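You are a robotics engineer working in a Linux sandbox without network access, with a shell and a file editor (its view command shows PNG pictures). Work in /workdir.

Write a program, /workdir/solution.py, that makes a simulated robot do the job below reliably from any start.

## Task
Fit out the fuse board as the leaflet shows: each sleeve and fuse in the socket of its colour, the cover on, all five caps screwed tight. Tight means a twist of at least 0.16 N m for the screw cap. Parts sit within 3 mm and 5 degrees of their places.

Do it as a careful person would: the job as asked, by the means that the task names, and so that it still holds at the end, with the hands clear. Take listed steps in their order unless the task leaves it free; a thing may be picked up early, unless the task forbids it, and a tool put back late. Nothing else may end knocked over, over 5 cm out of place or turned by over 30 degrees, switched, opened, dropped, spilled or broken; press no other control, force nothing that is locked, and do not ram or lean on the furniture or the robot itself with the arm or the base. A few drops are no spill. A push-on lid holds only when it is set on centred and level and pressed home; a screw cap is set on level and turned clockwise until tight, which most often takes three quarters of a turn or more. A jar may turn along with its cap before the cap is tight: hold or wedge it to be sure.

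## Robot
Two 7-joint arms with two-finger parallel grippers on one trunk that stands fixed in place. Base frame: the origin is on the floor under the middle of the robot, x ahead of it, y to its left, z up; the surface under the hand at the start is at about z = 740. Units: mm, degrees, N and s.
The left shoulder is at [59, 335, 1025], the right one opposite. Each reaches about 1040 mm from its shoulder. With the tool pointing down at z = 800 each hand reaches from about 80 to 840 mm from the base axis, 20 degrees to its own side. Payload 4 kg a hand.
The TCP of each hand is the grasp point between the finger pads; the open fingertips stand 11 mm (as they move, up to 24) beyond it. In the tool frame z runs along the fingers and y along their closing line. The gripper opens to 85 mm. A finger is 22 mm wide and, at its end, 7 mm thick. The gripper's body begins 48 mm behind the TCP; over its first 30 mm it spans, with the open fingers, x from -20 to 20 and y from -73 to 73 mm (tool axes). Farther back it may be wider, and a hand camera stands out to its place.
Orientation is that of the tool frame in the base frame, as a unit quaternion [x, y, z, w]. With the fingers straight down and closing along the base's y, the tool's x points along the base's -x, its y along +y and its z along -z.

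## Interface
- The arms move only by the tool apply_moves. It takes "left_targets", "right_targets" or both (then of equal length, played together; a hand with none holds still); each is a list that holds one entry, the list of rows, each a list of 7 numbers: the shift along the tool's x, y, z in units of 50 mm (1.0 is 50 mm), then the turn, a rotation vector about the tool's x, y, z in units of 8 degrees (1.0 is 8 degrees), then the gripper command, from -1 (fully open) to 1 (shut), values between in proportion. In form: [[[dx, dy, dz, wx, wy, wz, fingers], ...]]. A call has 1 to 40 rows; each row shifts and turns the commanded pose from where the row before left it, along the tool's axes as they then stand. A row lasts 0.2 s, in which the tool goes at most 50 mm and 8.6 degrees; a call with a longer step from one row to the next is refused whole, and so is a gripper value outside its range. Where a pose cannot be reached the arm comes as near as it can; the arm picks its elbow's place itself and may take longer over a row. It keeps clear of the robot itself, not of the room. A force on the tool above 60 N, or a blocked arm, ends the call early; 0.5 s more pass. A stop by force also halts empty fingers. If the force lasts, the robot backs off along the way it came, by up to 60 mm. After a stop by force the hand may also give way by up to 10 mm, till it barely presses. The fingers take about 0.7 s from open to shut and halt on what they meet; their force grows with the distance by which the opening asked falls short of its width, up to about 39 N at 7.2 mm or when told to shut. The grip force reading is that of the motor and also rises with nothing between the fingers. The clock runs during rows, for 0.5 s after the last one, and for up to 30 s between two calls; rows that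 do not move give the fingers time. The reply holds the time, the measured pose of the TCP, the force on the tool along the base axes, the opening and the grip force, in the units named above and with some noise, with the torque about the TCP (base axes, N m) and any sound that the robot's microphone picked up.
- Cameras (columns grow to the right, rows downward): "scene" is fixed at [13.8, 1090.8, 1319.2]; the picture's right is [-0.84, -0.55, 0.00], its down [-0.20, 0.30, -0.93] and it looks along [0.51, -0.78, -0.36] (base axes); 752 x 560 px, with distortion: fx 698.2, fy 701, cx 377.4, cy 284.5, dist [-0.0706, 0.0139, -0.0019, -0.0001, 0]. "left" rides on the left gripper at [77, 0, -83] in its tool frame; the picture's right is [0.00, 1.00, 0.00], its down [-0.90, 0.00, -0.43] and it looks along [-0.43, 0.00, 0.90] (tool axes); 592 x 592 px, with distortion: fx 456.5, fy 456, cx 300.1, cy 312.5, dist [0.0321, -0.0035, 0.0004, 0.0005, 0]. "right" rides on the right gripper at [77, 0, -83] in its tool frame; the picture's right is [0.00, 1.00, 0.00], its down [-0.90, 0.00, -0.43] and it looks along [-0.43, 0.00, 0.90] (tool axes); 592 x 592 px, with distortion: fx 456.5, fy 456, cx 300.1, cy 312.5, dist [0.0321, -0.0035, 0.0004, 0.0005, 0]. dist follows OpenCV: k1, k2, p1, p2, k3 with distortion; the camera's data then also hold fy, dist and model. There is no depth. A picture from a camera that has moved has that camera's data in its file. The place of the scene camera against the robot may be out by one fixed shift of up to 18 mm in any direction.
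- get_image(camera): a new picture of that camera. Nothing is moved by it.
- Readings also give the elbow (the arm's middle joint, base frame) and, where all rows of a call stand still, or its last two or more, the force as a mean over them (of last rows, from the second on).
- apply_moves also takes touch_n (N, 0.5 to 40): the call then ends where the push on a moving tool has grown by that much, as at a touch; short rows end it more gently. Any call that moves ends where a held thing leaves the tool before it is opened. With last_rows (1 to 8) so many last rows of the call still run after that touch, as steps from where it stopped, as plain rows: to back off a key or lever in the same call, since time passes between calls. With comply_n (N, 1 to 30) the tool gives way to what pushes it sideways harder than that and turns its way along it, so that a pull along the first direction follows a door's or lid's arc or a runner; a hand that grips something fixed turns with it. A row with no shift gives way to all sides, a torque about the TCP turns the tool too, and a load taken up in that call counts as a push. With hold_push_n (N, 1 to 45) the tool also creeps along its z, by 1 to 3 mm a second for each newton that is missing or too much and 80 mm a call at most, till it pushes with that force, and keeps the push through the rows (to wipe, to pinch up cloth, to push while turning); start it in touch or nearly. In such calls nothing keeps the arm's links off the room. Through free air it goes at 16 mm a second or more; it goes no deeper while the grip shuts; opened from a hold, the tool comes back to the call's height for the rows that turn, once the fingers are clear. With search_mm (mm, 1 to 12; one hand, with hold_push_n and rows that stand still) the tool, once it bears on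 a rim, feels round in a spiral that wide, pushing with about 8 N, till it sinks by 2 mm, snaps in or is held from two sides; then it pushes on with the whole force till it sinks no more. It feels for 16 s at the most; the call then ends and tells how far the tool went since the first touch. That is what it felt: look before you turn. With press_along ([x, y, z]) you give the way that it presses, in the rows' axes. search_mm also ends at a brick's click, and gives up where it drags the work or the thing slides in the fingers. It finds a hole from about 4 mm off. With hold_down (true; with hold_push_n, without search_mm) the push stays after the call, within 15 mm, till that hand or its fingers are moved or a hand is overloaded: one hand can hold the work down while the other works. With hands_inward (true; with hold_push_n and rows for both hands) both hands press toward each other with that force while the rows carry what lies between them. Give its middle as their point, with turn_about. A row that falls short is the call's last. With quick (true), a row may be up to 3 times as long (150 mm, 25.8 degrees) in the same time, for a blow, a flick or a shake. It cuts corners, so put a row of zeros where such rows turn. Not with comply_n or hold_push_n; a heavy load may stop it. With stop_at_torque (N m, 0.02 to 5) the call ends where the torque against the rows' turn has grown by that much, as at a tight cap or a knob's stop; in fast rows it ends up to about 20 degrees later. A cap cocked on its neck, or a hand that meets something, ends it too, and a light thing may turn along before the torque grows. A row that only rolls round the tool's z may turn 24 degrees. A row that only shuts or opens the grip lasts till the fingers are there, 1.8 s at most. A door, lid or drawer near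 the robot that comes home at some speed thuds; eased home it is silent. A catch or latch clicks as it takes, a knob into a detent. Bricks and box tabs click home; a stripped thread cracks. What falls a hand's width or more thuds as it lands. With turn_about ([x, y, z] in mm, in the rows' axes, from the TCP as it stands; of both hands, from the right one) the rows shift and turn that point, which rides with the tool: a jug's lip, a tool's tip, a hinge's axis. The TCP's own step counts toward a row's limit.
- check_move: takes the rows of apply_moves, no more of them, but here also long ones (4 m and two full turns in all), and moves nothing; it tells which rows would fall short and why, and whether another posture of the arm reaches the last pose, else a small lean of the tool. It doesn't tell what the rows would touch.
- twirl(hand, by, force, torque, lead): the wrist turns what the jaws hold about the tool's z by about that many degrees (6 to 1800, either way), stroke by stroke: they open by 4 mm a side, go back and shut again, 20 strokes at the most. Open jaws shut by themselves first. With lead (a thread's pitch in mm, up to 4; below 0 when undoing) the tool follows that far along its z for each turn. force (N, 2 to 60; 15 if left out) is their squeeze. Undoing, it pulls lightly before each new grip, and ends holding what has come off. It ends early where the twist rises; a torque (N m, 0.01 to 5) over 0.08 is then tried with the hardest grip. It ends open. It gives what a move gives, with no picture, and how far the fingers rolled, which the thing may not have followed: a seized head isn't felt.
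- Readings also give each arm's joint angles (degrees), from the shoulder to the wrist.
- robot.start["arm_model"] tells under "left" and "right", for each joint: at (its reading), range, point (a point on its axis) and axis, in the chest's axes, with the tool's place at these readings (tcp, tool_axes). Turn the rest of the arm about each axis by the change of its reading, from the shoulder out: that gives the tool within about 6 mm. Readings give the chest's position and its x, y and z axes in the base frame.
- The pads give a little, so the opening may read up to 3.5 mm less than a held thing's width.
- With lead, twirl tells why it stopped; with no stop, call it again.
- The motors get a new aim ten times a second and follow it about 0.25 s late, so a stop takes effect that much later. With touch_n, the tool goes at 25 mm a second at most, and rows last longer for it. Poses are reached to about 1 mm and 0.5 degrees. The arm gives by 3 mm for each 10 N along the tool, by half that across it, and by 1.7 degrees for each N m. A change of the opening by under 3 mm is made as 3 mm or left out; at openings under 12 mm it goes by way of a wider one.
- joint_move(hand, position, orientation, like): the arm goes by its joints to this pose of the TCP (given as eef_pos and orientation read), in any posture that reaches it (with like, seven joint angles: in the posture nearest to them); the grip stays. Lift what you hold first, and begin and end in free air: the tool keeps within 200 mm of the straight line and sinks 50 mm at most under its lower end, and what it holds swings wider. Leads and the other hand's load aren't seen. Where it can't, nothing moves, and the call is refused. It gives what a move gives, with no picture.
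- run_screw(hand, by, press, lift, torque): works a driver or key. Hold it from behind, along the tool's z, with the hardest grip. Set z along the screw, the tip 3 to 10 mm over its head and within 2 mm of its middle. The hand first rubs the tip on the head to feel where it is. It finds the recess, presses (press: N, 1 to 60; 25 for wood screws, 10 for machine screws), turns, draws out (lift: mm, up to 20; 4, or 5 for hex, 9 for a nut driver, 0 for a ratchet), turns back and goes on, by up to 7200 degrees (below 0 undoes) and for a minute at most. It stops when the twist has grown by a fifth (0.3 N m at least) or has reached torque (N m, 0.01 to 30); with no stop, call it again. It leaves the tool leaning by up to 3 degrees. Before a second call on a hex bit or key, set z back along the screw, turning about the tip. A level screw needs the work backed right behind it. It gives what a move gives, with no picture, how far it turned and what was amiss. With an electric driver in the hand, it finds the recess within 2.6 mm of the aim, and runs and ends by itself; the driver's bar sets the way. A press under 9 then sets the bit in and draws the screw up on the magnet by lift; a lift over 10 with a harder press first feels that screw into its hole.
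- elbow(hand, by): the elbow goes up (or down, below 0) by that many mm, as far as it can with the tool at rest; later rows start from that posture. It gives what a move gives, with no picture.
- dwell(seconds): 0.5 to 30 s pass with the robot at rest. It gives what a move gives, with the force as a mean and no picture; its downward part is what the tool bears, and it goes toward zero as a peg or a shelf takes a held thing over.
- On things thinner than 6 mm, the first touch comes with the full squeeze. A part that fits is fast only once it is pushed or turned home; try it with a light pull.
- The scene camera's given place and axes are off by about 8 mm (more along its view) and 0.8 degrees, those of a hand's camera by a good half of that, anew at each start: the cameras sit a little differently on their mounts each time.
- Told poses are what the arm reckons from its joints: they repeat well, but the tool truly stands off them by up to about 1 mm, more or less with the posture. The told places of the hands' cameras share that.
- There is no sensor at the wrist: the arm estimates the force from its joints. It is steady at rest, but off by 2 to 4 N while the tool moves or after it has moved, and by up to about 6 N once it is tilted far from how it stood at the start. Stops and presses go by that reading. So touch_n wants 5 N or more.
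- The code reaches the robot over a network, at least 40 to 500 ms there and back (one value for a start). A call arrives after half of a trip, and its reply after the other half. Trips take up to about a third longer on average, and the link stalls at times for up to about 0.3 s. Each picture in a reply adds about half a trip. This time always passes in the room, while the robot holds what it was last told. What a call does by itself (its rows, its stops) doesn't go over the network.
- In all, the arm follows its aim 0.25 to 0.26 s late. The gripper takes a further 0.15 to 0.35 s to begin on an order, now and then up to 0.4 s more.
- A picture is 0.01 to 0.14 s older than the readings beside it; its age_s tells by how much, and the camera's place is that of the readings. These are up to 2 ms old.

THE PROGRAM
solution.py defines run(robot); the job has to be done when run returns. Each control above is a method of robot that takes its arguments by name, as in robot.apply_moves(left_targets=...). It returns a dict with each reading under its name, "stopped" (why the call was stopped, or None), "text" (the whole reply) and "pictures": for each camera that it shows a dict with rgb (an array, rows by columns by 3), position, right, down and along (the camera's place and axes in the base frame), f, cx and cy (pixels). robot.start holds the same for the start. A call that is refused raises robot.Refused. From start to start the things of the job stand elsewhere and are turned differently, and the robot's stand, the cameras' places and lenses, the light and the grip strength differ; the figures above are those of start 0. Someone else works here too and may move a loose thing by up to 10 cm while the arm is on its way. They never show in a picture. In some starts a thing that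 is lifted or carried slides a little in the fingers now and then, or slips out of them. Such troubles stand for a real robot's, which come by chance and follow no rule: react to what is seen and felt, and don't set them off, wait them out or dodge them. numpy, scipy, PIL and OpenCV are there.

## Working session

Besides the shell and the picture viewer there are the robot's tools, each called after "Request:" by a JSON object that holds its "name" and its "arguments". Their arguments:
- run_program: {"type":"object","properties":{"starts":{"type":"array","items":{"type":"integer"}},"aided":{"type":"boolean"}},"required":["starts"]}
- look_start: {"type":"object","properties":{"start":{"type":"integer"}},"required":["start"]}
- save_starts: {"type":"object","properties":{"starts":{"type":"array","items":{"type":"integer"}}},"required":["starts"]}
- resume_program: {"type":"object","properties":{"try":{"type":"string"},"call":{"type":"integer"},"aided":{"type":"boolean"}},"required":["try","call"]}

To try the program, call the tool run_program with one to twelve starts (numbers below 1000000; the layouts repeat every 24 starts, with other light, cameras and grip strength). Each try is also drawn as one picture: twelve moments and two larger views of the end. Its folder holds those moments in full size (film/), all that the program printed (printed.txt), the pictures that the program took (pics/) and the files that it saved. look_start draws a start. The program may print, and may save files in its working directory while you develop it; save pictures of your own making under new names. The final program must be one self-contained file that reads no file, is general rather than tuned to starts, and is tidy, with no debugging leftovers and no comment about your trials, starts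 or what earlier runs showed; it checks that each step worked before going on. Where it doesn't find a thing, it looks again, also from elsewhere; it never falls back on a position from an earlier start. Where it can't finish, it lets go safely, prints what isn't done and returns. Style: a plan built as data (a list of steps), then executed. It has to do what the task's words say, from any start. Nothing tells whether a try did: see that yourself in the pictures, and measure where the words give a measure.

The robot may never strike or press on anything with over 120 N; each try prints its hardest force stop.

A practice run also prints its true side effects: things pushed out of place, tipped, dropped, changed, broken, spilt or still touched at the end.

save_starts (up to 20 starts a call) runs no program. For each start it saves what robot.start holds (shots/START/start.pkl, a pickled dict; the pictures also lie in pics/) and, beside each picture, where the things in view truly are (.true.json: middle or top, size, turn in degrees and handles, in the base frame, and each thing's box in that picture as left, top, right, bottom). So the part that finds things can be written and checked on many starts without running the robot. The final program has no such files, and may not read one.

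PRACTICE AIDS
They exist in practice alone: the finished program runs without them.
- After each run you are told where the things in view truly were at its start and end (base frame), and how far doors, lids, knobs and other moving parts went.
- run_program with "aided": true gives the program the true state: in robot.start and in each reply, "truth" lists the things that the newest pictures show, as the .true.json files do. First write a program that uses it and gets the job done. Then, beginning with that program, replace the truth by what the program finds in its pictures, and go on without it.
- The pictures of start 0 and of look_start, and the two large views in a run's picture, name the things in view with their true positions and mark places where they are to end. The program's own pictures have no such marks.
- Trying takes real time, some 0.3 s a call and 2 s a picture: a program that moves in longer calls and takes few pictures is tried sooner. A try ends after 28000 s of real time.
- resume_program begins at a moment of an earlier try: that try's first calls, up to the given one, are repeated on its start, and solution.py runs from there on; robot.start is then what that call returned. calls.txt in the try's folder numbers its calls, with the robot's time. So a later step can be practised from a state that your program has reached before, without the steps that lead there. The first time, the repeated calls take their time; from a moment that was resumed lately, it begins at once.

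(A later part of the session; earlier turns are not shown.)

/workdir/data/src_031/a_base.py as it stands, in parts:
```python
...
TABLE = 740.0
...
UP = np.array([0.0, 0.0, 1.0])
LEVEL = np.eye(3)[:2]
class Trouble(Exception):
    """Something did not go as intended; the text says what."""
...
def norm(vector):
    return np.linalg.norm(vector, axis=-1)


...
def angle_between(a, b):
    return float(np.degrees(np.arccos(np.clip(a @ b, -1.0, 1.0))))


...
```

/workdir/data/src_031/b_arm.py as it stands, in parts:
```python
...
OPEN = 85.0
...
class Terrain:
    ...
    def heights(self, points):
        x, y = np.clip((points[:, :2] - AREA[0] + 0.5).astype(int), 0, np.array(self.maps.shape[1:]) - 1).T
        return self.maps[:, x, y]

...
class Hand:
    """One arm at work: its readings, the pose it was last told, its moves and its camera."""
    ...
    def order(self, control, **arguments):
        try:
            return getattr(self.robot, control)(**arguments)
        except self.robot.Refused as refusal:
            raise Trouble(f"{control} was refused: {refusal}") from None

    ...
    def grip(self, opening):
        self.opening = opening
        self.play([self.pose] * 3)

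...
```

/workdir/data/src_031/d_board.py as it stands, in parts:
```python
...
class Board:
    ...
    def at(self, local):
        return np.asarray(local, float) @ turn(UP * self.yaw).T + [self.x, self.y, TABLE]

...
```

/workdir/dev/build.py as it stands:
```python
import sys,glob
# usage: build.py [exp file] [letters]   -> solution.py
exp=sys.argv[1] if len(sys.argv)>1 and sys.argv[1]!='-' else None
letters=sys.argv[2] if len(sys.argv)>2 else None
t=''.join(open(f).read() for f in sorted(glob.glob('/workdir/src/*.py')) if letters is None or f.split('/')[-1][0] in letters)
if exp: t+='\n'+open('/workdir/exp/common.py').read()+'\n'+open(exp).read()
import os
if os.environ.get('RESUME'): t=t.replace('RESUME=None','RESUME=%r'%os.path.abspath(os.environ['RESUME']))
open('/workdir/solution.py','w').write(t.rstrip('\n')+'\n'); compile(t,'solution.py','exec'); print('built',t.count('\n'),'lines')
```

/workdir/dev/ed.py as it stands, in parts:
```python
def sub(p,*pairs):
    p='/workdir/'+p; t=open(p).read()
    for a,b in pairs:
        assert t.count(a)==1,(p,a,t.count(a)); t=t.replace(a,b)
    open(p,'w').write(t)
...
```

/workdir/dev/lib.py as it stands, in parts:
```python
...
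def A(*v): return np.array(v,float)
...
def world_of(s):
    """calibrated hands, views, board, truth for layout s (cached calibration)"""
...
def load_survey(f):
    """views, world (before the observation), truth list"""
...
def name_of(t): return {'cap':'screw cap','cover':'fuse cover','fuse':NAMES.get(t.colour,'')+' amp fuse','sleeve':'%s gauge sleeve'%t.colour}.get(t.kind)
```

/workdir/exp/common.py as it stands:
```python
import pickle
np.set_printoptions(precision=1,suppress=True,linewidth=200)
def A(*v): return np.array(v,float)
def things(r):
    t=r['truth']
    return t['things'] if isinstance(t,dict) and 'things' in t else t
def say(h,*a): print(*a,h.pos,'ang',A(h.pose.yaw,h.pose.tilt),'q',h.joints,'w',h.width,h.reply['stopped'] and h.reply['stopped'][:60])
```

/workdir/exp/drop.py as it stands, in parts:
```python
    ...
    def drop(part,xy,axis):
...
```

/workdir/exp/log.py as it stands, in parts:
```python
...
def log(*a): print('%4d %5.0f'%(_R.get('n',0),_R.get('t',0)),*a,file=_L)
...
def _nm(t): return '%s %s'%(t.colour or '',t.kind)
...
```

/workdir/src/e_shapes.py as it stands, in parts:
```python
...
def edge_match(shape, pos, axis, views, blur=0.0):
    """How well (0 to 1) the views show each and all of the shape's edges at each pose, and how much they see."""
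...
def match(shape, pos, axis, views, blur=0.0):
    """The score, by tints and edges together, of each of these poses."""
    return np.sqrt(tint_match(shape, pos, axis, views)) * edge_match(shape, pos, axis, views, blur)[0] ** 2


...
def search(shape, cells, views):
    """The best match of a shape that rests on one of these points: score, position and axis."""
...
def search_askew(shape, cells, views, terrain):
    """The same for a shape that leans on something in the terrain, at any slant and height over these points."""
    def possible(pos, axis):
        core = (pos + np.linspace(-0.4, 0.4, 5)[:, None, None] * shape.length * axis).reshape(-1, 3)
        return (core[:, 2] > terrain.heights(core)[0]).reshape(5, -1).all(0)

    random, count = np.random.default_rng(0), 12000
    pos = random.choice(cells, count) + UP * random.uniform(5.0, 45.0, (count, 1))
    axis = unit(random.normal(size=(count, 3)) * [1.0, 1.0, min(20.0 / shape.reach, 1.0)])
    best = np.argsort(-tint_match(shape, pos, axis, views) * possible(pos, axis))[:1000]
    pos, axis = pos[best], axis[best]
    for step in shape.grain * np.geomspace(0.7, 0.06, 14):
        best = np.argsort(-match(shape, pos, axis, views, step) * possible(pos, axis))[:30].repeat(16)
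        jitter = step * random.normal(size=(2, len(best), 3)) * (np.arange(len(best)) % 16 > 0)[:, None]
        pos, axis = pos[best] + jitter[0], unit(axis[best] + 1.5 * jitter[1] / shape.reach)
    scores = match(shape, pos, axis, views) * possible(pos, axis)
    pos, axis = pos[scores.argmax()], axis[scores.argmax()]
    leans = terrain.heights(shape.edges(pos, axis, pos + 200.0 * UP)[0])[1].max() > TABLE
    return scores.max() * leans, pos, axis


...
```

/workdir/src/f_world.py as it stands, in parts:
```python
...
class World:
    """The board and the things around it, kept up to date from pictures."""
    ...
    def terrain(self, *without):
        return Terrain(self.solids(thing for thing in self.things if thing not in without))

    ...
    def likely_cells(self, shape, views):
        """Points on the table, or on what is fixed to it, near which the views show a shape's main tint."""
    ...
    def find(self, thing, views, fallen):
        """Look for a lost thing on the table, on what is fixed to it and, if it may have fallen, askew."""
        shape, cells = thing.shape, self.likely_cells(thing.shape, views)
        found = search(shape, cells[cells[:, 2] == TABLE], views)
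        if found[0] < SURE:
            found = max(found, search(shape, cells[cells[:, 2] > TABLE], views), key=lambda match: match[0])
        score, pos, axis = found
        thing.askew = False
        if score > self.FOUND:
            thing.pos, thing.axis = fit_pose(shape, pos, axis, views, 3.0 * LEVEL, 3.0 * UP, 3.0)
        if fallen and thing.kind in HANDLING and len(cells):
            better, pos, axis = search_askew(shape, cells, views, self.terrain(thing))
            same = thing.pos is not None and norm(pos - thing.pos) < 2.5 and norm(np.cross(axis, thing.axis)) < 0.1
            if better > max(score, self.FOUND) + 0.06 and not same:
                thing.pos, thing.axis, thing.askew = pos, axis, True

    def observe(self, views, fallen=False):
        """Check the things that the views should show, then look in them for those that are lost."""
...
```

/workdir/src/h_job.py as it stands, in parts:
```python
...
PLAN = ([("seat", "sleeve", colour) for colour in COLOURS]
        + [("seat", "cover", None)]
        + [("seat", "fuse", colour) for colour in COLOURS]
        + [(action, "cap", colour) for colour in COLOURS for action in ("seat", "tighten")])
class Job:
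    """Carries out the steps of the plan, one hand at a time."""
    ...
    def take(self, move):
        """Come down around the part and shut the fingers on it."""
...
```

```bash
cd /workdir; export OMP_NUM_THREADS=1 OPENBLAS_NUM_THREADS=1
cat > dev/k3.py <<'E'
exec(open('/workdir/dev/lib.py').read())
for f in sys.argv[1:]:
    views,W,T=load_survey(f); before=[t.pos for t in W.things]; t0=time.time(); W.observe(views,True); print(f,'%.0fs'%(time.time()-t0))
    for t,p in zip(W.things,before):
        if p is None or t.pos is None or norm(p-t.pos)>3:
            c=[u for u in T if u['name']==name_of(t)]; u=min(c,key=lambda u:norm(A(*u['centre'])-(t.pos if t.pos is not None else 0)),default=None)
            print('   ',t.colour or '',t.kind,'LOST' if t.pos is None else '%s err %s tilt %.0f/%s'%('ASKEW' if t.askew else '',u and np.round(t.pos-u['centre'],1),angle_between(t.axis,UP),u and u['tilt']))
E
cat > dev/d5.py <<'E'
exec(open('/workdir/dev/lib.py').read())
for s in map(int,sys.argv[1:]):
    hands,views,b,T=world_of(s); views=views[:12]; W=World(b,views); t0=time.process_time(); W.observe(views); o=[]; t1=time.process_time()-t0
    for t in W.things[2:]:
        c=[norm(A(*u['centre'])-t.pos) for u in T if u['name']==name_of(t)] if t.pos is not None else [99]
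        if min(c,default=0)>2.5: o.append('%s %s %.1f'%(t.colour,t.kind,min(c)))
    fp=[]
    for t in (W.caps[0],W.fuses['grey'],W.fuses['yellow'],W.sleeves['grey'],W.sleeves['yellow'],W.sleeves['green']):
        cells=W.likely_cells(t.shape,views); r=cells[:,2]>TABLE
        fp.append('%.2f/%.2f/%.2f'%(search(t.shape,cells[~r],views)[0],search(t.shape,cells[r],views)[0],search_askew(t.shape,cells,views,W.terrain())[0] if len(cells) else 0))
    print(s,'%.0fs'%t1,o,*fp,flush=True)
E
(python dev/k3.py runs/030_start97/survey*.pkl runs/031*/survey*.pkl; python dev/d5.py 0 1 2 3 4 5 6 7 8 9) > /tmp/a.txt 2>&1 &
python dev/d5.py 10 11 12 13 14 15 16 17 18 19 20 21 22 23 > /tmp/b.txt 2>&1; wait; cat /tmp/a.txt /tmp/b.txt
```

```text
runs/030_start97/survey0167.pkl 5s
     cover ASKEW err [ 0.8  1.6 -2.1] tilt 91/8
runs/030_start97/survey0251.pkl 10s
     cover ASKEW err [ 1.1  1.7 -0.9] tilt 91/8
     cap ASKEW err [-0.8  1.1 -2. ] tilt 111/0
runs/031_start1/survey0152.pkl 21s
     cover  err [0.3 0.2 0. ] tilt 90/0
     cap  err [0.6 0.7 0. ] tilt 90/90
     cap ASKEW err [0.1 0.6 1.5] tilt 77/79
     cap  err [0.7 0.5 0. ] tilt 90/90
     cap ASKEW err [-60.6 119.2  38.9] tilt 166/90
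    green fuse  err [-0.1  0.9 -0.5] tilt 90/90
    yellow fuse ASKEW err [0.5 0.5 1.3] tilt 105/110
    green sleeve  err [0.5 0.4 1. ] tilt 90/90
    red sleeve  err [ 0.1 -0.  -0.2] tilt 90/90
runs/031_start11/survey0154.pkl 13s
     cap  err None tilt 90/None
     cap ASKEW err None tilt 87/None
     cap  err None tilt 180/None
     cap LOST
    green fuse  err None tilt 90/None
    grey fuse  err None tilt 90/None
    grey sleeve LOST
runs/031_start2/survey0157.pkl 14s
     cap  err [-0.5 -0.2  0. ] tilt 90/90
     cap  err [0.5 0.6 0. ] tilt 90/90
     cap  err [0.  1.9 0. ] tilt 180/180
    red fuse  err [ 0.7  1.  -0.5] tilt 90/90
    grey fuse  err [-0.6  0.2 -0.5] tilt 90/90
    green sleeve  err [0.5 0.5 0.5] tilt 0/0
    blue sleeve  err [ 0.2 -0.8  0.8] tilt 90/90
runs/031_start5/survey0146.pkl 15s
     cap  err [0.7 0.6 0. ] tilt 90/90
     cap  err [0.2 1.  0. ] tilt 90/90
     cap  err [0.3 0.6 0. ] tilt 90/90
     cap  err [0.6 0.3 0. ] tilt 90/90
     cap ASKEW err [ 44.4 264.6  38.8] tilt 160/90
    blue fuse  err [ 0.7  0.1 -0.5] tilt 90/90
    yellow fuse ASKEW err [ 0.9 -0.6 -0.2] tilt 103/102
    grey sleeve  err [0.5 0.  0.8] tilt 90/90
runs/031_start8/survey0146.pkl 14s
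     cover  err [-0.4  0.3  0. ] tilt 90/0
     cap  err [-0.2 -0.3  0. ] tilt 90/90
     cap  err [-0.5 -0.5  0. ] tilt 90/90
     cap  err [-0.  -0.1  0. ] tilt 90/90
    blue fuse  err [ 0.5 -1.1 -0.5] tilt 90/90
    yellow fuse  err [0.4 1.  0.5] tilt 90/90
    green sleeve  err [-0.2 -0.2  0.8] tilt 90/90
    yellow sleeve  err [-0.2 -0.3  1. ] tilt 90/90
0 12s [] 0.01/0.11/0.17 0.18/0.11/0.16 0.00/0.11/0.13 0.18/0.20/0.47 0.00/0.14/0.23 0.00/0.13/0.18
1 11s [] 0.02/0.13/0.37 0.13/0.10/0.23 0.15/0.09/0.24 0.05/0.13/0.25 0.00/0.11/0.19 0.13/0.12/0.15
2 11s [] 0.01/0.14/0.32 0.08/0.09/0.13 0.06/0.09/0.12 0.05/0.16/0.21 0.00/0.04/0.18 0.00/0.07/0.14
3 11s [] 0.01/0.15/0.19 0.08/0.13/0.12 0.07/0.09/0.19 0.05/0.16/0.26 0.00/0.10/0.23 0.07/0.07/0.16
4 11s [] 0.01/0.15/0.30 0.10/0.16/0.36 0.04/0.09/0.13 0.14/0.16/0.54 0.00/0.17/0.29 0.00/0.11/0.17
5 11s [] 0.02/0.11/0.18 0.06/0.08/0.13 0.04/0.09/0.12 0.06/0.12/0.51 0.12/0.04/0.12 0.00/0.08/0.16
6 12s [] 0.02/0.14/0.17 0.04/0.08/0.17 0.00/0.09/0.18 0.05/0.16/0.45 0.00/0.13/0.20 0.00/0.12/0.14
7 11s [] 0.02/0.15/0.41 0.13/0.09/0.14 0.06/0.12/0.13 0.27/0.15/0.29 0.00/0.07/0.22 0.00/0.13/0.16
8 10s [] 0.03/0.11/0.23 0.09/0.11/0.15 0.00/0.12/0.15 0.12/0.17/0.33 0.00/0.12/0.19 0.00/0.16/0.25
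9 11s [] 0.03/0.13/0.18 0.09/0.09/0.13 0.07/0.11/0.14 0.07/0.16/0.52 0.11/0.06/0.24 0.00/0.12/0.20
10 11s [] 0.00/0.12/0.25 0.18/0.13/0.15 0.07/0.10/0.11 0.16/0.19/0.22 0.00/0.13/0.17 0.00/0.11/0.22
11 11s [] 0.01/0.17/0.33 0.09/0.13/0.30 0.05/0.08/0.15 0.15/0.18/0.26 0.00/0.12/0.26 0.00/0.13/0.23
12 12s [] 0.01/0.14/0.20 0.11/0.12/0.16 0.03/0.09/0.15 0.07/0.14/0.28 0.00/0.10/0.17 0.00/0.07/0.17
13 12s [] 0.01/0.16/0.19 0.08/0.11/0.13 0.05/0.09/0.11 0.10/0.14/0.30 0.00/0.12/0.16 0.00/0.14/0.17
14 12s [] 0.02/0.11/0.31 0.11/0.11/0.15 0.06/0.10/0.14 0.08/0.12/0.22 0.00/0.08/0.21 0.00/0.12/0.23
15 11s [] 0.04/0.13/0.31 0.13/0.08/0.11 0.15/0.10/0.15 0.05/0.15/0.26 0.00/0.06/0.21 0.00/0.12/0.22
16 11s [] 0.06/0.16/0.18 0.15/0.09/0.13 0.16/0.10/0.14 0.09/0.12/0.54 0.00/0.06/0.17 0.00/0.13/0.17
17 12s [] 0.01/0.11/0.26 0.08/0.08/0.16 0.03/0.08/0.12 0.06/0.13/0.25 0.00/0.07/0.22 0.00/0.10/0.11
18 11s [] 0.02/0.13/0.16 0.08/0.08/0.16 0.03/0.09/0.12 0.11/0.09/0.24 0.12/0.06/0.26 0.00/0.12/0.16
19 10s [] 0.02/0.12/0.19 0.07/0.08/0.29 0.07/0.11/0.17 0.09/0.17/0.24 0.12/0.07/0.19 0.00/0.13/0.21
20 12s [] 0.01/0.13/0.30 0.08/0.12/0.19 0.07/0.10/0.13 0.07/0.15/0.22 0.00/0.10/0.23 0.00/0.08/0.16
21 11s ['green fuse 2.5', 'red fuse 2.8'] 0.02/0.14/0.27 0.13/0.14/0.15 0.13/0.12/0.13 0.21/0.21/0.31 0.00/0.16/0.19 0.07/0.13/0.21
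22 9s ['blue sleeve 2.5'] 0.00/0.12/0.32 0.05/0.10/0.16 0.00/0.12/0.17 0.06/0.15/0.22 0.00/0.12/0.25 0.00/0.15/0.22
23 11s [] 0.05/0.15/0.18 0.08/0.17/0.19 0.09/0.10/0.12 0.06/0.17/0.48 0.00/0.17/0.29 0.00/0.11/0.16
```

```bash
cd /workdir; export OMP_NUM_THREADS=1 OPENBLAS_NUM_THREADS=1
cat > dev/k4.py <<'E'
exec(open('/workdir/dev/lib.py').read())
def show(tag,t,r,views,b):
    e,seen=edge_match(t.shape,r[1][None],r[2][None],views)
    print(tag,t.colour,t.kind,'%.2f seen %.2f'%(r[0],seen[0]),(r[1]-b.at([0,0,0])).round(),r[2].round(1),flush=True)
if sys.argv[1].isdigit():
  for s in map(int,sys.argv[1:]):
    hands,views,b,T=world_of(s); views=views[:12]; W=World(b,views); W.observe(views)
    for t in (W.caps[0],W.sleeves['grey']):
        show(s,t,search_askew(t.shape,W.likely_cells(t.shape,views),views,W.terrain()),views,b)
else:
  _f=World.find
  def f(s,t,views,fallen):
    _f(s,t,views,fallen)
    if t.askew: show('',t,(match(t.shape,t.pos[None],t.axis[None],views)[0],t.pos,t.axis),views,s.board)
  World.find=f
  for x in sys.argv[1:]:
    views,W,T=load_survey(x); print(x); W.observe(views,True)
E
python dev/k4.py 0 1 4 7 9 16 > /tmp/a.txt 2>&1 &
python dev/k4.py runs/030_start97/survey*.pkl runs/031_start{1,11,5}/survey*.pkl > /tmp/b.txt 2>&1; wait; cat /tmp/a.txt /tmp/b.txt
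```

```text
0 None cap 0.17 seen 1.98 [  6. -62.  44.] [ 0.6  0.2 -0.8]
0 grey sleeve 0.47 seen 1.07 [ 35. 117.  11.] [-1. -0. -0.]
1 None cap 0.37 seen 1.84 [ -2. -34.  73.] [ 0.2  0.1 -1. ]
1 grey sleeve 0.25 seen 2.00 [ 23. 151.  51.] [0.1 1.  0.2]
4 None cap 0.30 seen 1.73 [-3. 27. 80.] [ 0.2  0.  -1. ]
4 grey sleeve 0.54 seen 1.88 [  9. 158.  11.] [-0.   1.   0.1]
7 None cap 0.41 seen 1.00 [ -0. -45.  69.] [ 0.2  0.1 -1. ]
7 grey sleeve 0.29 seen 1.70 [ 37. -90.  13.] [ 1.  -0.   0.2]
9 None cap 0.18 seen 1.88 [  -3. -104.   73.] [ 0.2 -0.5 -0.9]
9 grey sleeve 0.52 seen 0.88 [ 35. 128.  10.] [ 1. -0. -0.]
16 None cap 0.18 seen 2.07 [ 9.  3. 51.] [-0.7 -0.1 -0.7]
16 grey sleeve 0.54 seen 1.45 [ 36. 124.  10.] [1. 0. 0.]
runs/030_start97/survey0167.pkl
 None cover 0.45 seen 1.89 [ 75. -11.  16.] [ 0.1 -1.  -0. ]
runs/030_start97/survey0251.pkl
 None cover 0.41 seen 3.11 [ 75. -11.  17.] [ 0.1 -1.  -0. ]
 None cap 0.49 seen 3.98 [-90. -90.  22.] [-0.9  0.2 -0.4]
runs/031_start1/survey0152.pkl
 None cap 0.59 seen 2.08 [ -45. -190.   20.] [0.6 0.8 0.2]
 None cap 0.34 seen 1.00 [-2. 19. 56.] [ 0.2  0.  -1. ]
 yellow fuse 0.51 seen 1.95 [ 57. 104.  27.] [-1.   0.  -0.3]
runs/031_start11/survey0154.pkl
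 None cap 0.52 seen 1.70 [  41. -108.   28.] [-0.1  1.   0. ]
runs/031_start5/survey0146.pkl
 None cap 0.36 seen 1.00 [-2. 41. 56.] [ 0.3  0.2 -0.9]
 yellow fuse 0.45 seen 1.87 [-35. 180.  14.] [-0.9  0.4 -0.2]
```

```bash
cd /workdir; export OMP_NUM_THREADS=1 OPENBLAS_NUM_THREADS=1
python - <<'E'
exec(open('/workdir/dev/ed.py').read())
sub('src/e_shapes.py',
('''    """The same for a shape that leans on something in the terrain, at any slant and height over these points."""
    def possible(pos, axis):
        core = (pos + np.linspace(-0.4, 0.4, 5)[:, None, None] * shape.length * axis).reshape(-1, 3)
        return (core[:, 2] > terrain.heights(core)[0]).reshape(5, -1).all(0)
''','''    """The same for a shape that leans on something in the terrain, at any slant and height over these points.

    Since the height is unknown, a match counts only if more than one view shows it.
    """
    def possible(pos, axis):
        belly = pos - UP * 0.7 * min(height for height, _ in shape.rests)
        core = np.vstack([belly, *(pos + share * shape.length * axis for share in (-0.4, -0.2, 0.2, 0.4))])
        return (core[:, 2] > terrain.heights(core)[0]).reshape(5, -1).all(0)
'''),
('''    pos, axis = pos[scores.argmax()], axis[scores.argmax()]
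    leans''','''    scores *= edge_match(shape, pos, axis, views)[1] > 1.3
    pos, axis = pos[scores.argmax()], axis[scores.argmax()]
    leans'''))
sub('src/f_world.py',
('''3.0 * LEVEL, 3.0 * UP, 3.0)
        if fallen''','''3.0 * LEVEL, 3.0 * UP, 3.0)
            cells = cells[norm((cells - pos)[:, :2]) < 20.0]
        if fallen'''))
E
python dev/k4.py 0 1 4 5 6 7 9 16 23 > /tmp/a.txt 2>&1 &
python dev/k4.py runs/030_start97/survey*.pkl runs/031_start{1,11,5}/survey*.pkl > /tmp/b.txt 2>&1; wait; cat /tmp/a.txt /tmp/b.txt
```

```text
0 None cap 0.18 seen 2.00 [  1. 126.  53.] [ 0.5 -0.2 -0.8]
0 grey sleeve 0.26 seen 2.00 [ 18. 162.  46.] [-0. -1.  0.]
1 None cap 0.37 seen 1.84 [ -2. -35.  73.] [ 0.2  0.1 -1. ]
1 grey sleeve 0.29 seen 4.00 [-69. -57.  27.] [ 1.   0.  -0.1]
4 None cap 0.31 seen 1.75 [-3. 27. 79.] [ 0.1  0.  -1. ]
4 grey sleeve 0.23 seen 1.69 [ 34. -21.  17.] [ 0.9 -0.   0.4]
5 None cap 0.18 seen 2.00 [   3. -114.   61.] [ 0.4  0.  -0.9]
5 grey sleeve 0.27 seen 2.00 [ 24. 167.  47.] [-0.  -1.   0.1]
6 None cap 0.18 seen 1.99 [  5. 123.  54.] [ 0.4  0.1 -0.9]
6 grey sleeve 0.20 seen 2.05 [ 30. -40.  33.] [-1. -0. -0.]
7 None cap 0.00 seen 1.00 [ -1. -44.  71.] [ 0.2  0.1 -1. ]
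7 grey sleeve 0.25 seen 1.69 [ 34. -99.  17.] [ 0.9 -0.1  0.4]
9 None cap 0.37 seen 1.86 [ -2. -93.  72.] [ 0.2  0.1 -1. ]
9 grey sleeve 0.19 seen 1.77 [  35. -119.   17.] [-1.  -0.  -0.3]
16 None cap 0.19 seen 1.99 [  6. 117.  56.] [-0.7  0.2 -0.7]
16 grey sleeve 0.25 seen 2.00 [  26. -133.   47.] [0.9 0.  0.3]
23 None cap 0.23 seen 2.21 [ -1. -32.  77.] [ 0.2 -0.1 -1. ]
23 grey sleeve 0.28 seen 2.37 [  9. 158.  17.] [0.1 1.  0.2]
runs/030_start97/survey0167.pkl
 None cover 0.46 seen 1.89 [ 75. -11.  16.] [-0.1  1.   0. ]
runs/030_start97/survey0251.pkl
 None cover 0.42 seen 3.11 [ 75. -11.  17.] [-0.1  1.   0. ]
 None cap 0.49 seen 4.00 [-90. -90.  23.] [-0.9  0.2 -0.4]
runs/031_start1/survey0152.pkl
 None cap 0.59 seen 2.08 [ -45. -190.   19.] [0.6 0.8 0.2]
 yellow fuse 0.51 seen 1.97 [ 57. 104.  27.] [-1.  -0.  -0.3]
runs/031_start11/survey0154.pkl
runs/031_start5/survey0146.pkl
 yellow fuse 0.46 seen 1.89 [-35. 180.  13.] [-0.9  0.4 -0.2]
```

```bash
cd /workdir; cat > exp/slip.py <<'E'
exec(open('/workdir/exp/log.py').read())
# experiment: let go of the load in mid-carry, as a slip would
KINDS=KINDS_; LEFT={'n':COUNT_}; _rng={}
if KINDS==('cover',): PLAN[:]=[s for s in PLAN if s[1]=='cover']
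_bring=Job.bring
def _bring2(s,places):
    _R['job']=s; _R['wished']=places; return _bring(s,places)
Job.bring=_bring2
_travel=Hand.travel
def _travel2(s,goal,terrain,load=()):
    job=_R.get('job')
    if len(load) and job.part.kind in KINDS and LEFT['n'] and _R['wished'] and _R['wished'][0].fixed:
        rng=_rng.setdefault(0,np.random.default_rng(int(abs(job.world.board.x*1e4))%10**6))
        route=s.arm.route(s.joints,s.pose,goal,terrain,s.width,load)
        if route and 4<len(route[0])<38 and rng.random()<P_:
            poses=route[0]; far=np.array([norm((p.pos-goal.pos)[:2]) for p in poses]); k=int(np.argmax(far<rng.uniform(20,150))); k=max(min(k,len(poses)-1),2)
            rows=s.rows(poses[:k+1]); shut=s.opening
            for r in rows[k-1:]: r[6]=float(np.clip(1-2*(job.held[1].opening)/OPEN,-1,1))
            rows+=[[0]*6+[rows[-1][6]]]*3
            s.take(s.order('apply_moves',**{s.side+'_targets':[rows]})); s.grip(shut); LEFT['n']-=1
            log('INJECTED slip',_nm(job.part),'row',k,'of',len(poses),'far %.0f'%far[k]); raise Trouble('the held thing left the tool')
    return _travel(s,goal,terrain,load)
Hand.travel=_travel2
E
sed "s/KINDS_/('cover',)/; s/COUNT_/3/; s/P_/1.0/" exp/slip.py > exp/slip_cover.py; sed "s/KINDS_/('cap',)/; s/COUNT_/5/; s/P_/0.6/" exp/slip.py > exp/slip_cap.py; python dev/build.py exp/slip_cover.py
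```

```text
built 1718 lines
```

Request:
{"name": "run_program", "arguments": {"starts": [1,2,3,6,7,9,12], "aided": true}}

```text
start 1: the program ran to its end; ended at 453 s after 190 calls; force stops 0; side effects: none; picture: runs/032_start1/film.png
truly, at the start (base frame, mm): fuse cover middle [690.0, 50.0, 752.0], turned -90.0 degrees; green gauge sleeve middle [547.0, 597.0, 749.0], turned 26.0 degrees; six amp fuse middle [766.0, 355.0, 765.0], turned -60.0 degrees; red gauge sleeve middle [559.0, 454.0, 749.0], turned -174.0 degrees; ten amp fuse middle [635.0, 344.0, 765.0], turned -142.0 degrees; grey gauge sleeve middle [607.0, 293.0, 749.0], turned 36.0 degrees; sixteen amp fuse middle [733.0, 601.0, 765.0], turned -161.0 degrees; blue gauge sleeve middle [460.0, 384.0, 749.0], turned 78.0 degrees; twenty amp fuse middle [444.0, 299.0, 765.0], turned -38.0 degrees; yellow gauge sleeve middle [636.0, 460.0, 749.0], turned 73.0 degrees; twenty-five amp fuse middle [503.0, 399.0, 765.0], turned -125.0 degrees; screw cap middle [628.0, -180.0, 757.0], turned 150.0 degrees; screw cap middle [824.0, -162.0, 757.0], turned 129.0 degrees; screw cap middle [421.0, -198.0, 757.0], turned -146.0 degrees; screw cap middle [485.0, -203.0, 757.0], turned -49.0 degrees; screw cap middle [785.0, -14.0, 757.0], turned 28.0 degrees
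truly, at the end (base frame, mm): fuse cover middle [598.0, 70.0, 762.0], turned -90.0 degrees; green gauge sleeve middle [547.0, 597.0, 749.0], turned 26.0 degrees; six amp fuse middle [766.0, 355.0, 765.0], turned -60.0 degrees; red gauge sleeve middle [559.0, 454.0, 749.0], turned -174.0 degrees; ten amp fuse middle [635.0, 344.0, 765.0], turned -142.0 degrees; grey gauge sleeve middle [607.0, 293.0, 749.0], turned 36.0 degrees; sixteen amp fuse middle [733.0, 601.0, 765.0], turned -161.0 degrees; blue gauge sleeve middle [460.0, 384.0, 749.0], turned 78.0 degrees; twenty amp fuse middle [444.0, 299.0, 765.0], turned -38.0 degrees; yellow gauge sleeve middle [636.0, 460.0, 749.0], turned 73.0 degrees; twenty-five amp fuse middle [503.0, 399.0, 765.0], turned -125.0 degrees; screw cap middle [628.0, -180.0, 757.0], turned 150.0 degrees; screw cap middle [824.0, -162.0, 757.0], turned 129.0 degrees; screw cap middle [421.0, -198.0, 757.0], turned -146.0 degrees; screw cap middle [485.0, -203.0, 757.0], turned -49.0 degrees; screw cap middle [785.0, -14.0, 757.0], turned 28.0 degrees
Trying again: the held thing left the tool.
Trying again: the held thing left the tool.
Trying again: the held thing left the tool.
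The fuse board is fitted out.

start 2: the program ran to its end; ended at 642 s after 263 calls; force stops 0; side effects: none; picture: runs/032_start2/film.png
truly, at the start (base frame, mm): fuse cover middle [387.0, -154.0, 752.0], turned 97.0 degrees; green gauge sleeve middle [656.0, 327.0, 749.0], turned 24.0 degrees; six amp fuse middle [604.0, 341.0, 765.0], turned 91.0 degrees; red gauge sleeve middle [787.0, 23.0, 749.0], turned -5.0 degrees; ten amp fuse middle [633.0, 180.0, 765.0], turned 3.0 degrees; grey gauge sleeve middle [553.0, 251.0, 749.0], turned -20.0 degrees; sixteen amp fuse middle [708.0, -136.0, 765.0], turned 50.0 degrees; blue gauge sleeve middle [569.0, 142.0, 749.0], turned 136.0 degrees; twenty amp fuse middle [808.0, 177.0, 765.0], turned -175.0 degrees; yellow gauge sleeve middle [590.0, 451.0, 749.0], turned -132.0 degrees; twenty-five amp fuse middle [794.0, 338.0, 750.0], turned 88.0 degrees; screw cap middle [763.0, -252.0, 757.0], turned 26.0 degrees; screw cap middle [725.0, -443.0, 757.0], turned -41.0 degrees; screw cap middle [783.0, -339.0, 757.0], turned 141.0 degrees; screw cap middle [514.0, -333.0, 757.0], turned -44.0 degrees; screw cap middle [733.0, -76.0, 757.0], turned -72.0 degrees
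truly, at the end (base frame, mm): fuse cover middle [524.0, -109.0, 762.0], turned 98.0 degrees; green gauge sleeve middle [656.0, 327.0, 749.0], turned 24.0 degrees; six amp fuse middle [604.0, 341.0, 765.0], turned 91.0 degrees; red gauge sleeve middle [787.0, 23.0, 749.0], turned -5.0 degrees; ten amp fuse middle [633.0, 180.0, 765.0], turned 3.0 degrees; grey gauge sleeve middle [553.0, 251.0, 749.0], turned -20.0 degrees; sixteen amp fuse middle [708.0, -136.0, 765.0], turned 50.0 degrees; blue gauge sleeve middle [569.0, 142.0, 749.0], turned 136.0 degrees; twenty amp fuse middle [808.0, 177.0, 765.0], turned -175.0 degrees; yellow gauge sleeve middle [590.0, 451.0, 749.0], turned -132.0 degrees; twenty-five amp fuse middle [794.0, 338.0, 750.0], turned 88.0 degrees; screw cap middle [763.0, -252.0, 757.0], turned 26.0 degrees; screw cap middle [725.0, -443.0, 757.0], turned -41.0 degrees; screw cap middle [783.0, -339.0, 757.0], turned 141.0 degrees; screw cap middle [514.0, -333.0, 757.0], turned -48.0 degrees; screw cap middle [733.0, -76.0, 757.0], turned -72.0 degrees
Trying again: the fingers met something on their way to the cover.
Trying again: the held thing left the tool.
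Trying again: the held thing left the tool.
Trying again: the held thing left the tool.
Trying again: the cover is nowhere to be seen.
The fuse board is fitted out.

start 3: the program ran to its end; ended at 1206 s after 467 calls; force stops 0; side effects: none; picture: runs/032_start3/film.png
truly, at the start (base frame, mm): fuse cover middle [707.0, -92.0, 752.0], turned -91.0 degrees; green gauge sleeve middle [777.0, 158.0, 749.0], turned -48.0 degrees; six amp fuse middle [463.0, 129.0, 765.0], turned -124.0 degrees; red gauge sleeve middle [430.0, -37.0, 749.0], turned 132.0 degrees; ten amp fuse middle [382.0, 75.0, 765.0], turned -114.0 degrees; grey gauge sleeve middle [846.0, 279.0, 749.0], turned 116.0 degrees; sixteen amp fuse middle [512.0, 378.0, 765.0], turned -165.0 degrees; blue gauge sleeve middle [408.0, 254.0, 749.0], turned 147.0 degrees; twenty amp fuse middle [832.0, 230.0, 765.0], turned 90.0 degrees; yellow gauge sleeve middle [704.0, 456.0, 749.0], turned 157.0 degrees; twenty-five amp fuse middle [603.0, 168.0, 765.0], turned 32.0 degrees; screw cap middle [862.0, -488.0, 757.0], turned -105.0 degrees; screw cap middle [607.0, -355.0, 757.0], turned -151.0 degrees; screw cap middle [839.0, -415.0, 757.0], turned -51.0 degrees; screw cap middle [431.0, -222.0, 757.0], turned 97.0 degrees; screw cap middle [697.0, -511.0, 757.0], turned -149.0 degrees
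truly, at the end (base frame, mm): fuse cover middle [718.0, -87.0, 752.0], turned -92.0 degrees; green gauge sleeve middle [777.0, 158.0, 749.0], turned -48.0 degrees; six amp fuse middle [463.0, 129.0, 765.0], turned -124.0 degrees; red gauge sleeve middle [430.0, -37.0, 749.0], turned 132.0 degrees; ten amp fuse middle [382.0, 75.0, 765.0], turned -114.0 degrees; grey gauge sleeve middle [846.0, 279.0, 749.0], turned 116.0 degrees; sixteen amp fuse middle [512.0, 378.0, 765.0], turned -165.0 degrees; blue gauge sleeve middle [408.0, 254.0, 749.0], turned 147.0 degrees; twenty amp fuse middle [832.0, 230.0, 765.0], turned 90.0 degrees; yellow gauge sleeve middle [704.0, 456.0, 749.0], turned 157.0 degrees; twenty-five amp fuse middle [603.0, 168.0, 765.0], turned 32.0 degrees; screw cap middle [862.0, -488.0, 757.0], turned -105.0 degrees; screw cap middle [607.0, -355.0, 757.0], turned -151.0 degrees; screw cap middle [839.0, -415.0, 757.0], turned -51.0 degrees; screw cap middle [431.0, -222.0, 757.0], turned 97.0 degrees; screw cap middle [697.0, -511.0, 757.0], turned -149.0 degrees
Trying again: the held thing left the tool.
Trying again: the cover is nowhere to be seen.
Trying again: the cover is nowhere to be seen.
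Trying again: the cover is nowhere to be seen.
Trying again: the cover is nowhere to be seen.
Trying again: the cover is nowhere to be seen.
Trying again: the cover is nowhere to be seen.
Stopped: the cover is nowhere to be seen.
Not done: seat cover.

start 6: the program ran to its end; ended at 1127 s after 454 calls; force stops 0; side effects: none; picture: runs/032_start6/film.png
truly, at the start (base frame, mm): fuse cover middle [710.0, 22.0, 752.0], turned -91.0 degrees; green gauge sleeve middle [926.0, 284.0, 749.0], turned 77.0 degrees; six amp fuse middle [455.0, 132.0, 765.0], turned -129.0 degrees; red gauge sleeve middle [637.0, 437.0, 749.0], turned 28.0 degrees; ten amp fuse middle [766.0, 253.0, 765.0], turned 113.0 degrees; grey gauge sleeve middle [774.0, 4.0, 749.0], turned 159.0 degrees; sixteen amp fuse middle [549.0, 295.0, 765.0], turned -100.0 degrees; blue gauge sleeve middle [599.0, 301.0, 749.0], turned -66.0 degrees; twenty amp fuse middle [627.0, 371.0, 765.0], turned -131.0 degrees; yellow gauge sleeve middle [769.0, 354.0, 749.0], turned 101.0 degrees; twenty-five amp fuse middle [645.0, 263.0, 765.0], turned 40.0 degrees; screw cap middle [442.0, -164.0, 757.0], turned 59.0 degrees; screw cap middle [701.0, -191.0, 757.0], turned 137.0 degrees; screw cap middle [574.0, -422.0, 757.0], turned 1.0 degrees; screw cap middle [479.0, -239.0, 757.0], turned 101.0 degrees; screw cap middle [601.0, -271.0, 757.0], turned -138.0 degrees
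truly, at the end (base frame, mm): fuse cover middle [724.0, 18.0, 752.0], turned -90.0 degrees; green gauge sleeve middle [926.0, 284.0, 749.0], turned 77.0 degrees; six amp fuse middle [455.0, 132.0, 765.0], turned -129.0 degrees; red gauge sleeve middle [637.0, 437.0, 749.0], turned 28.0 degrees; ten amp fuse middle [766.0, 253.0, 765.0], turned 113.0 degrees; grey gauge sleeve middle [774.0, 4.0, 749.0], turned 159.0 degrees; sixteen amp fuse middle [549.0, 295.0, 765.0], turned -100.0 degrees; blue gauge sleeve middle [599.0, 301.0, 749.0], turned -66.0 degrees; twenty amp fuse middle [627.0, 371.0, 765.0], turned -131.0 degrees; yellow gauge sleeve middle [769.0, 354.0, 749.0], turned 101.0 degrees; twenty-five amp fuse middle [645.0, 263.0, 765.0], turned 40.0 degrees; screw cap middle [442.0, -164.0, 757.0], turned 59.0 degrees; screw cap middle [701.0, -191.0, 757.0], turned 137.0 degrees; screw cap middle [574.0, -422.0, 757.0], turned 1.0 degrees; screw cap middle [479.0, -239.0, 757.0], turned 101.0 degrees; screw cap middle [601.0, -271.0, 757.0], turned -138.0 degrees
Trying again: the held thing left the tool.
Trying again: the cover is nowhere to be seen.
Trying again: the cover is nowhere to be seen.
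Trying again: the cover is nowhere to be seen.
Trying again: the cover is nowhere to be seen.
Trying again: the cover is nowhere to be seen.
Trying again: the cover is nowhere to be seen.
Stopped: the cover is nowhere to be seen.
Not done: seat cover.

start 7: the program ran to its end; ended at 345 s after 144 calls; force stops 0; side effects: none; picture: runs/032_start7/film.png
truly, at the start (base frame, mm): fuse cover middle [776.0, 93.0, 752.0], turned 83.0 degrees; green gauge sleeve middle [499.0, 148.0, 749.0], turned -100.0 degrees; six amp fuse middle [410.0, 341.0, 765.0], turned 122.0 degrees; red gauge sleeve middle [824.0, 393.0, 749.0], turned 167.0 degrees; ten amp fuse middle [474.0, 354.0, 765.0], turned 116.0 degrees; grey gauge sleeve middle [781.0, 515.0, 749.0], turned -164.0 degrees; sixteen amp fuse middle [624.0, 368.0, 765.0], turned 62.0 degrees; blue gauge sleeve middle [556.0, 512.0, 749.0], turned -153.0 degrees; twenty amp fuse middle [608.0, 465.0, 765.0], turned 4.0 degrees; yellow gauge sleeve middle [508.0, 470.0, 749.0], turned -161.0 degrees; twenty-five amp fuse middle [680.0, 107.0, 765.0], turned -70.0 degrees; screw cap middle [458.0, -44.0, 757.0], turned 14.0 degrees; screw cap middle [469.0, 58.0, 757.0], turned -165.0 degrees; screw cap middle [476.0, -154.0, 757.0], turned -87.0 degrees; screw cap middle [593.0, -158.0, 757.0], turned 126.0 degrees; screw cap middle [697.0, -130.0, 757.0], turned -46.0 degrees
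truly, at the end (base frame, mm): fuse cover middle [704.0, 106.0, 766.0], turned 25.0 degrees; green gauge sleeve middle [499.0, 148.0, 749.0], turned -100.0 degrees; six amp fuse middle [410.0, 341.0, 765.0], turned 122.0 degrees; red gauge sleeve middle [824.0, 393.0, 749.0], turned 167.0 degrees; ten amp fuse middle [474.0, 354.0, 765.0], turned 116.0 degrees; grey gauge sleeve middle [781.0, 515.0, 749.0], turned -164.0 degrees; sixteen amp fuse middle [624.0, 368.0, 765.0], turned 62.0 degrees; blue gauge sleeve middle [556.0, 512.0, 749.0], turned -153.0 degrees; twenty amp fuse middle [608.0, 465.0, 765.0], turned 4.0 degrees; yellow gauge sleeve middle [508.0, 470.0, 749.0], turned -161.0 degrees; twenty-five amp fuse middle [671.0, 135.0, 750.0], turned 64.0 degrees; screw cap middle [458.0, -44.0, 757.0], turned 14.0 degrees; screw cap middle [469.0, 58.0, 757.0], turned -165.0 degrees; screw cap middle [476.0, -154.0, 757.0], turned -87.0 degrees; screw cap middle [593.0, -158.0, 757.0], turned 126.0 degrees; screw cap middle [697.0, -130.0, 757.0], turned -46.0 degrees
Trying again: the held thing left the tool.
Trying again: the held thing left the tool.
Trying again: the held thing left the tool.
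Trying again: the left arm fell short.
Trying again: the left arm fell short.
Trying again: the left arm fell short.
Trying again: the left arm fell short.
Stopped: the left arm fell short.
The hands are not clear: the left arm fell short.
Not done: seat cover.

start 9: the program ran to its end; ended at 1023 s after 455 calls; force stops 0; side effects: none; picture: runs/032_start9/film.png
truly, at the start (base frame, mm): fuse cover middle [702.0, 118.0, 752.0], turned -90.0 degrees; green gauge sleeve middle [776.0, 275.0, 749.0], turned 125.0 degrees; six amp fuse middle [768.0, 231.0, 765.0], turned 94.0 degrees; red gauge sleeve middle [768.0, 319.0, 749.0], turned -1.0 degrees; ten amp fuse middle [582.0, 342.0, 765.0], turned -119.0 degrees; grey gauge sleeve middle [474.0, 185.0, 749.0], turned -107.0 degrees; sixteen amp fuse middle [792.0, 15.0, 765.0], turned 106.0 degrees; blue gauge sleeve middle [434.0, 464.0, 749.0], turned -143.0 degrees; twenty amp fuse middle [420.0, 163.0, 765.0], turned -6.0 degrees; yellow gauge sleeve middle [597.0, 420.0, 749.0], turned -99.0 degrees; twenty-five amp fuse middle [437.0, 413.0, 765.0], turned -148.0 degrees; screw cap middle [720.0, -220.0, 757.0], turned -21.0 degrees; screw cap middle [470.0, -209.0, 757.0], turned -38.0 degrees; screw cap middle [750.0, -93.0, 757.0], turned -113.0 degrees; screw cap middle [584.0, -245.0, 757.0], turned 106.0 degrees; screw cap middle [689.0, -328.0, 757.0], turned -110.0 degrees
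truly, at the end (base frame, mm): fuse cover middle [710.0, 128.0, 752.0], turned -85.0 degrees; green gauge sleeve middle [776.0, 275.0, 749.0], turned 125.0 degrees; six amp fuse middle [768.0, 231.0, 765.0], turned 94.0 degrees; red gauge sleeve middle [768.0, 319.0, 749.0], turned -1.0 degrees; ten amp fuse middle [582.0, 342.0, 765.0], turned -119.0 degrees; grey gauge sleeve middle [474.0, 185.0, 749.0], turned -107.0 degrees; sixteen amp fuse middle [792.0, 15.0, 765.0], turned 106.0 degrees; blue gauge sleeve middle [434.0, 464.0, 749.0], turned -143.0 degrees; twenty amp fuse middle [420.0, 163.0, 765.0], turned -6.0 degrees; yellow gauge sleeve middle [597.0, 420.0, 749.0], turned -99.0 degrees; twenty-five amp fuse middle [437.0, 413.0, 765.0], turned -148.0 degrees; screw cap middle [470.0, -209.0, 757.0], turned -38.0 degrees; screw cap middle [750.0, -93.0, 757.0], turned -113.0 degrees; screw cap middle [584.0, -245.0, 757.0], turned 106.0 degrees; fuse holder middle [710.0, 435.0, 751.0], turned -90.0 degrees
Trying again: the held thing left the tool.
Trying again: the cover is nowhere to be seen.
Trying again: the cover is nowhere to be seen.
Trying again: the cover is nowhere to be seen.
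Trying again: the cover is nowhere to be seen.
Trying again: the cover is nowhere to be seen.
Trying again: the cover is nowhere to be seen.
Stopped: the cover is nowhere to be seen.
Not done: seat cover.

start 12: the program ran to its end; ended at 487 s after 200 calls; force stops 0; side effects: none; picture: runs/032_start12/film.png
truly, at the start (base frame, mm): fuse cover middle [699.0, -67.0, 752.0], turned -87.0 degrees; green gauge sleeve middle [431.0, 80.0, 749.0], turned 82.0 degrees; six amp fuse middle [811.0, 199.0, 765.0], turned 126.0 degrees; red gauge sleeve middle [497.0, 383.0, 749.0], turned -101.0 degrees; ten amp fuse middle [584.0, 179.0, 765.0], turned -48.0 degrees; grey gauge sleeve middle [637.0, 265.0, 749.0], turned -150.0 degrees; sixteen amp fuse middle [780.0, -15.0, 765.0], turned 166.0 degrees; blue gauge sleeve middle [816.0, 279.0, 749.0], turned -65.0 degrees; twenty amp fuse middle [769.0, 89.0, 765.0], turned 21.0 degrees; yellow gauge sleeve middle [621.0, 328.0, 749.0], turned -97.0 degrees; twenty-five amp fuse middle [452.0, 298.0, 765.0], turned -116.0 degrees; screw cap middle [426.0, -98.0, 757.0], turned -85.0 degrees; screw cap middle [695.0, -427.0, 757.0], turned 36.0 degrees; screw cap middle [537.0, -412.0, 757.0], turned -51.0 degrees; screw cap middle [704.0, -325.0, 757.0], turned 62.0 degrees; screw cap middle [607.0, -288.0, 757.0], turned -27.0 degrees
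truly, at the end (base frame, mm): fuse cover middle [598.0, -79.0, 762.0], turned -90.0 degrees; green gauge sleeve middle [431.0, 80.0, 749.0], turned 82.0 degrees; six amp fuse middle [811.0, 199.0, 765.0], turned 126.0 degrees; red gauge sleeve middle [497.0, 383.0, 749.0], turned -101.0 degrees; ten amp fuse middle [584.0, 179.0, 765.0], turned -48.0 degrees; grey gauge sleeve middle [637.0, 265.0, 749.0], turned -150.0 degrees; sixteen amp fuse middle [780.0, -15.0, 765.0], turned 166.0 degrees; blue gauge sleeve middle [816.0, 279.0, 749.0], turned -65.0 degrees; twenty amp fuse middle [769.0, 89.0, 765.0], turned 21.0 degrees; yellow gauge sleeve middle [621.0, 328.0, 749.0], turned -97.0 degrees; twenty-five amp fuse middle [452.0, 298.0, 765.0], turned -116.0 degrees; screw cap middle [426.0, -98.0, 757.0], turned -85.0 degrees; screw cap middle [695.0, -427.0, 757.0], turned 36.0 degrees; screw cap middle [537.0, -412.0, 757.0], turned -51.0 degrees; screw cap middle [704.0, -325.0, 757.0], turned 62.0 degrees; screw cap middle [607.0, -288.0, 757.0], turned -27.0 degrees
Trying again: the held thing left the tool.
Trying again: the held thing left the tool.
Trying again: the held thing left the tool.
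The fuse board is fitted out.
```

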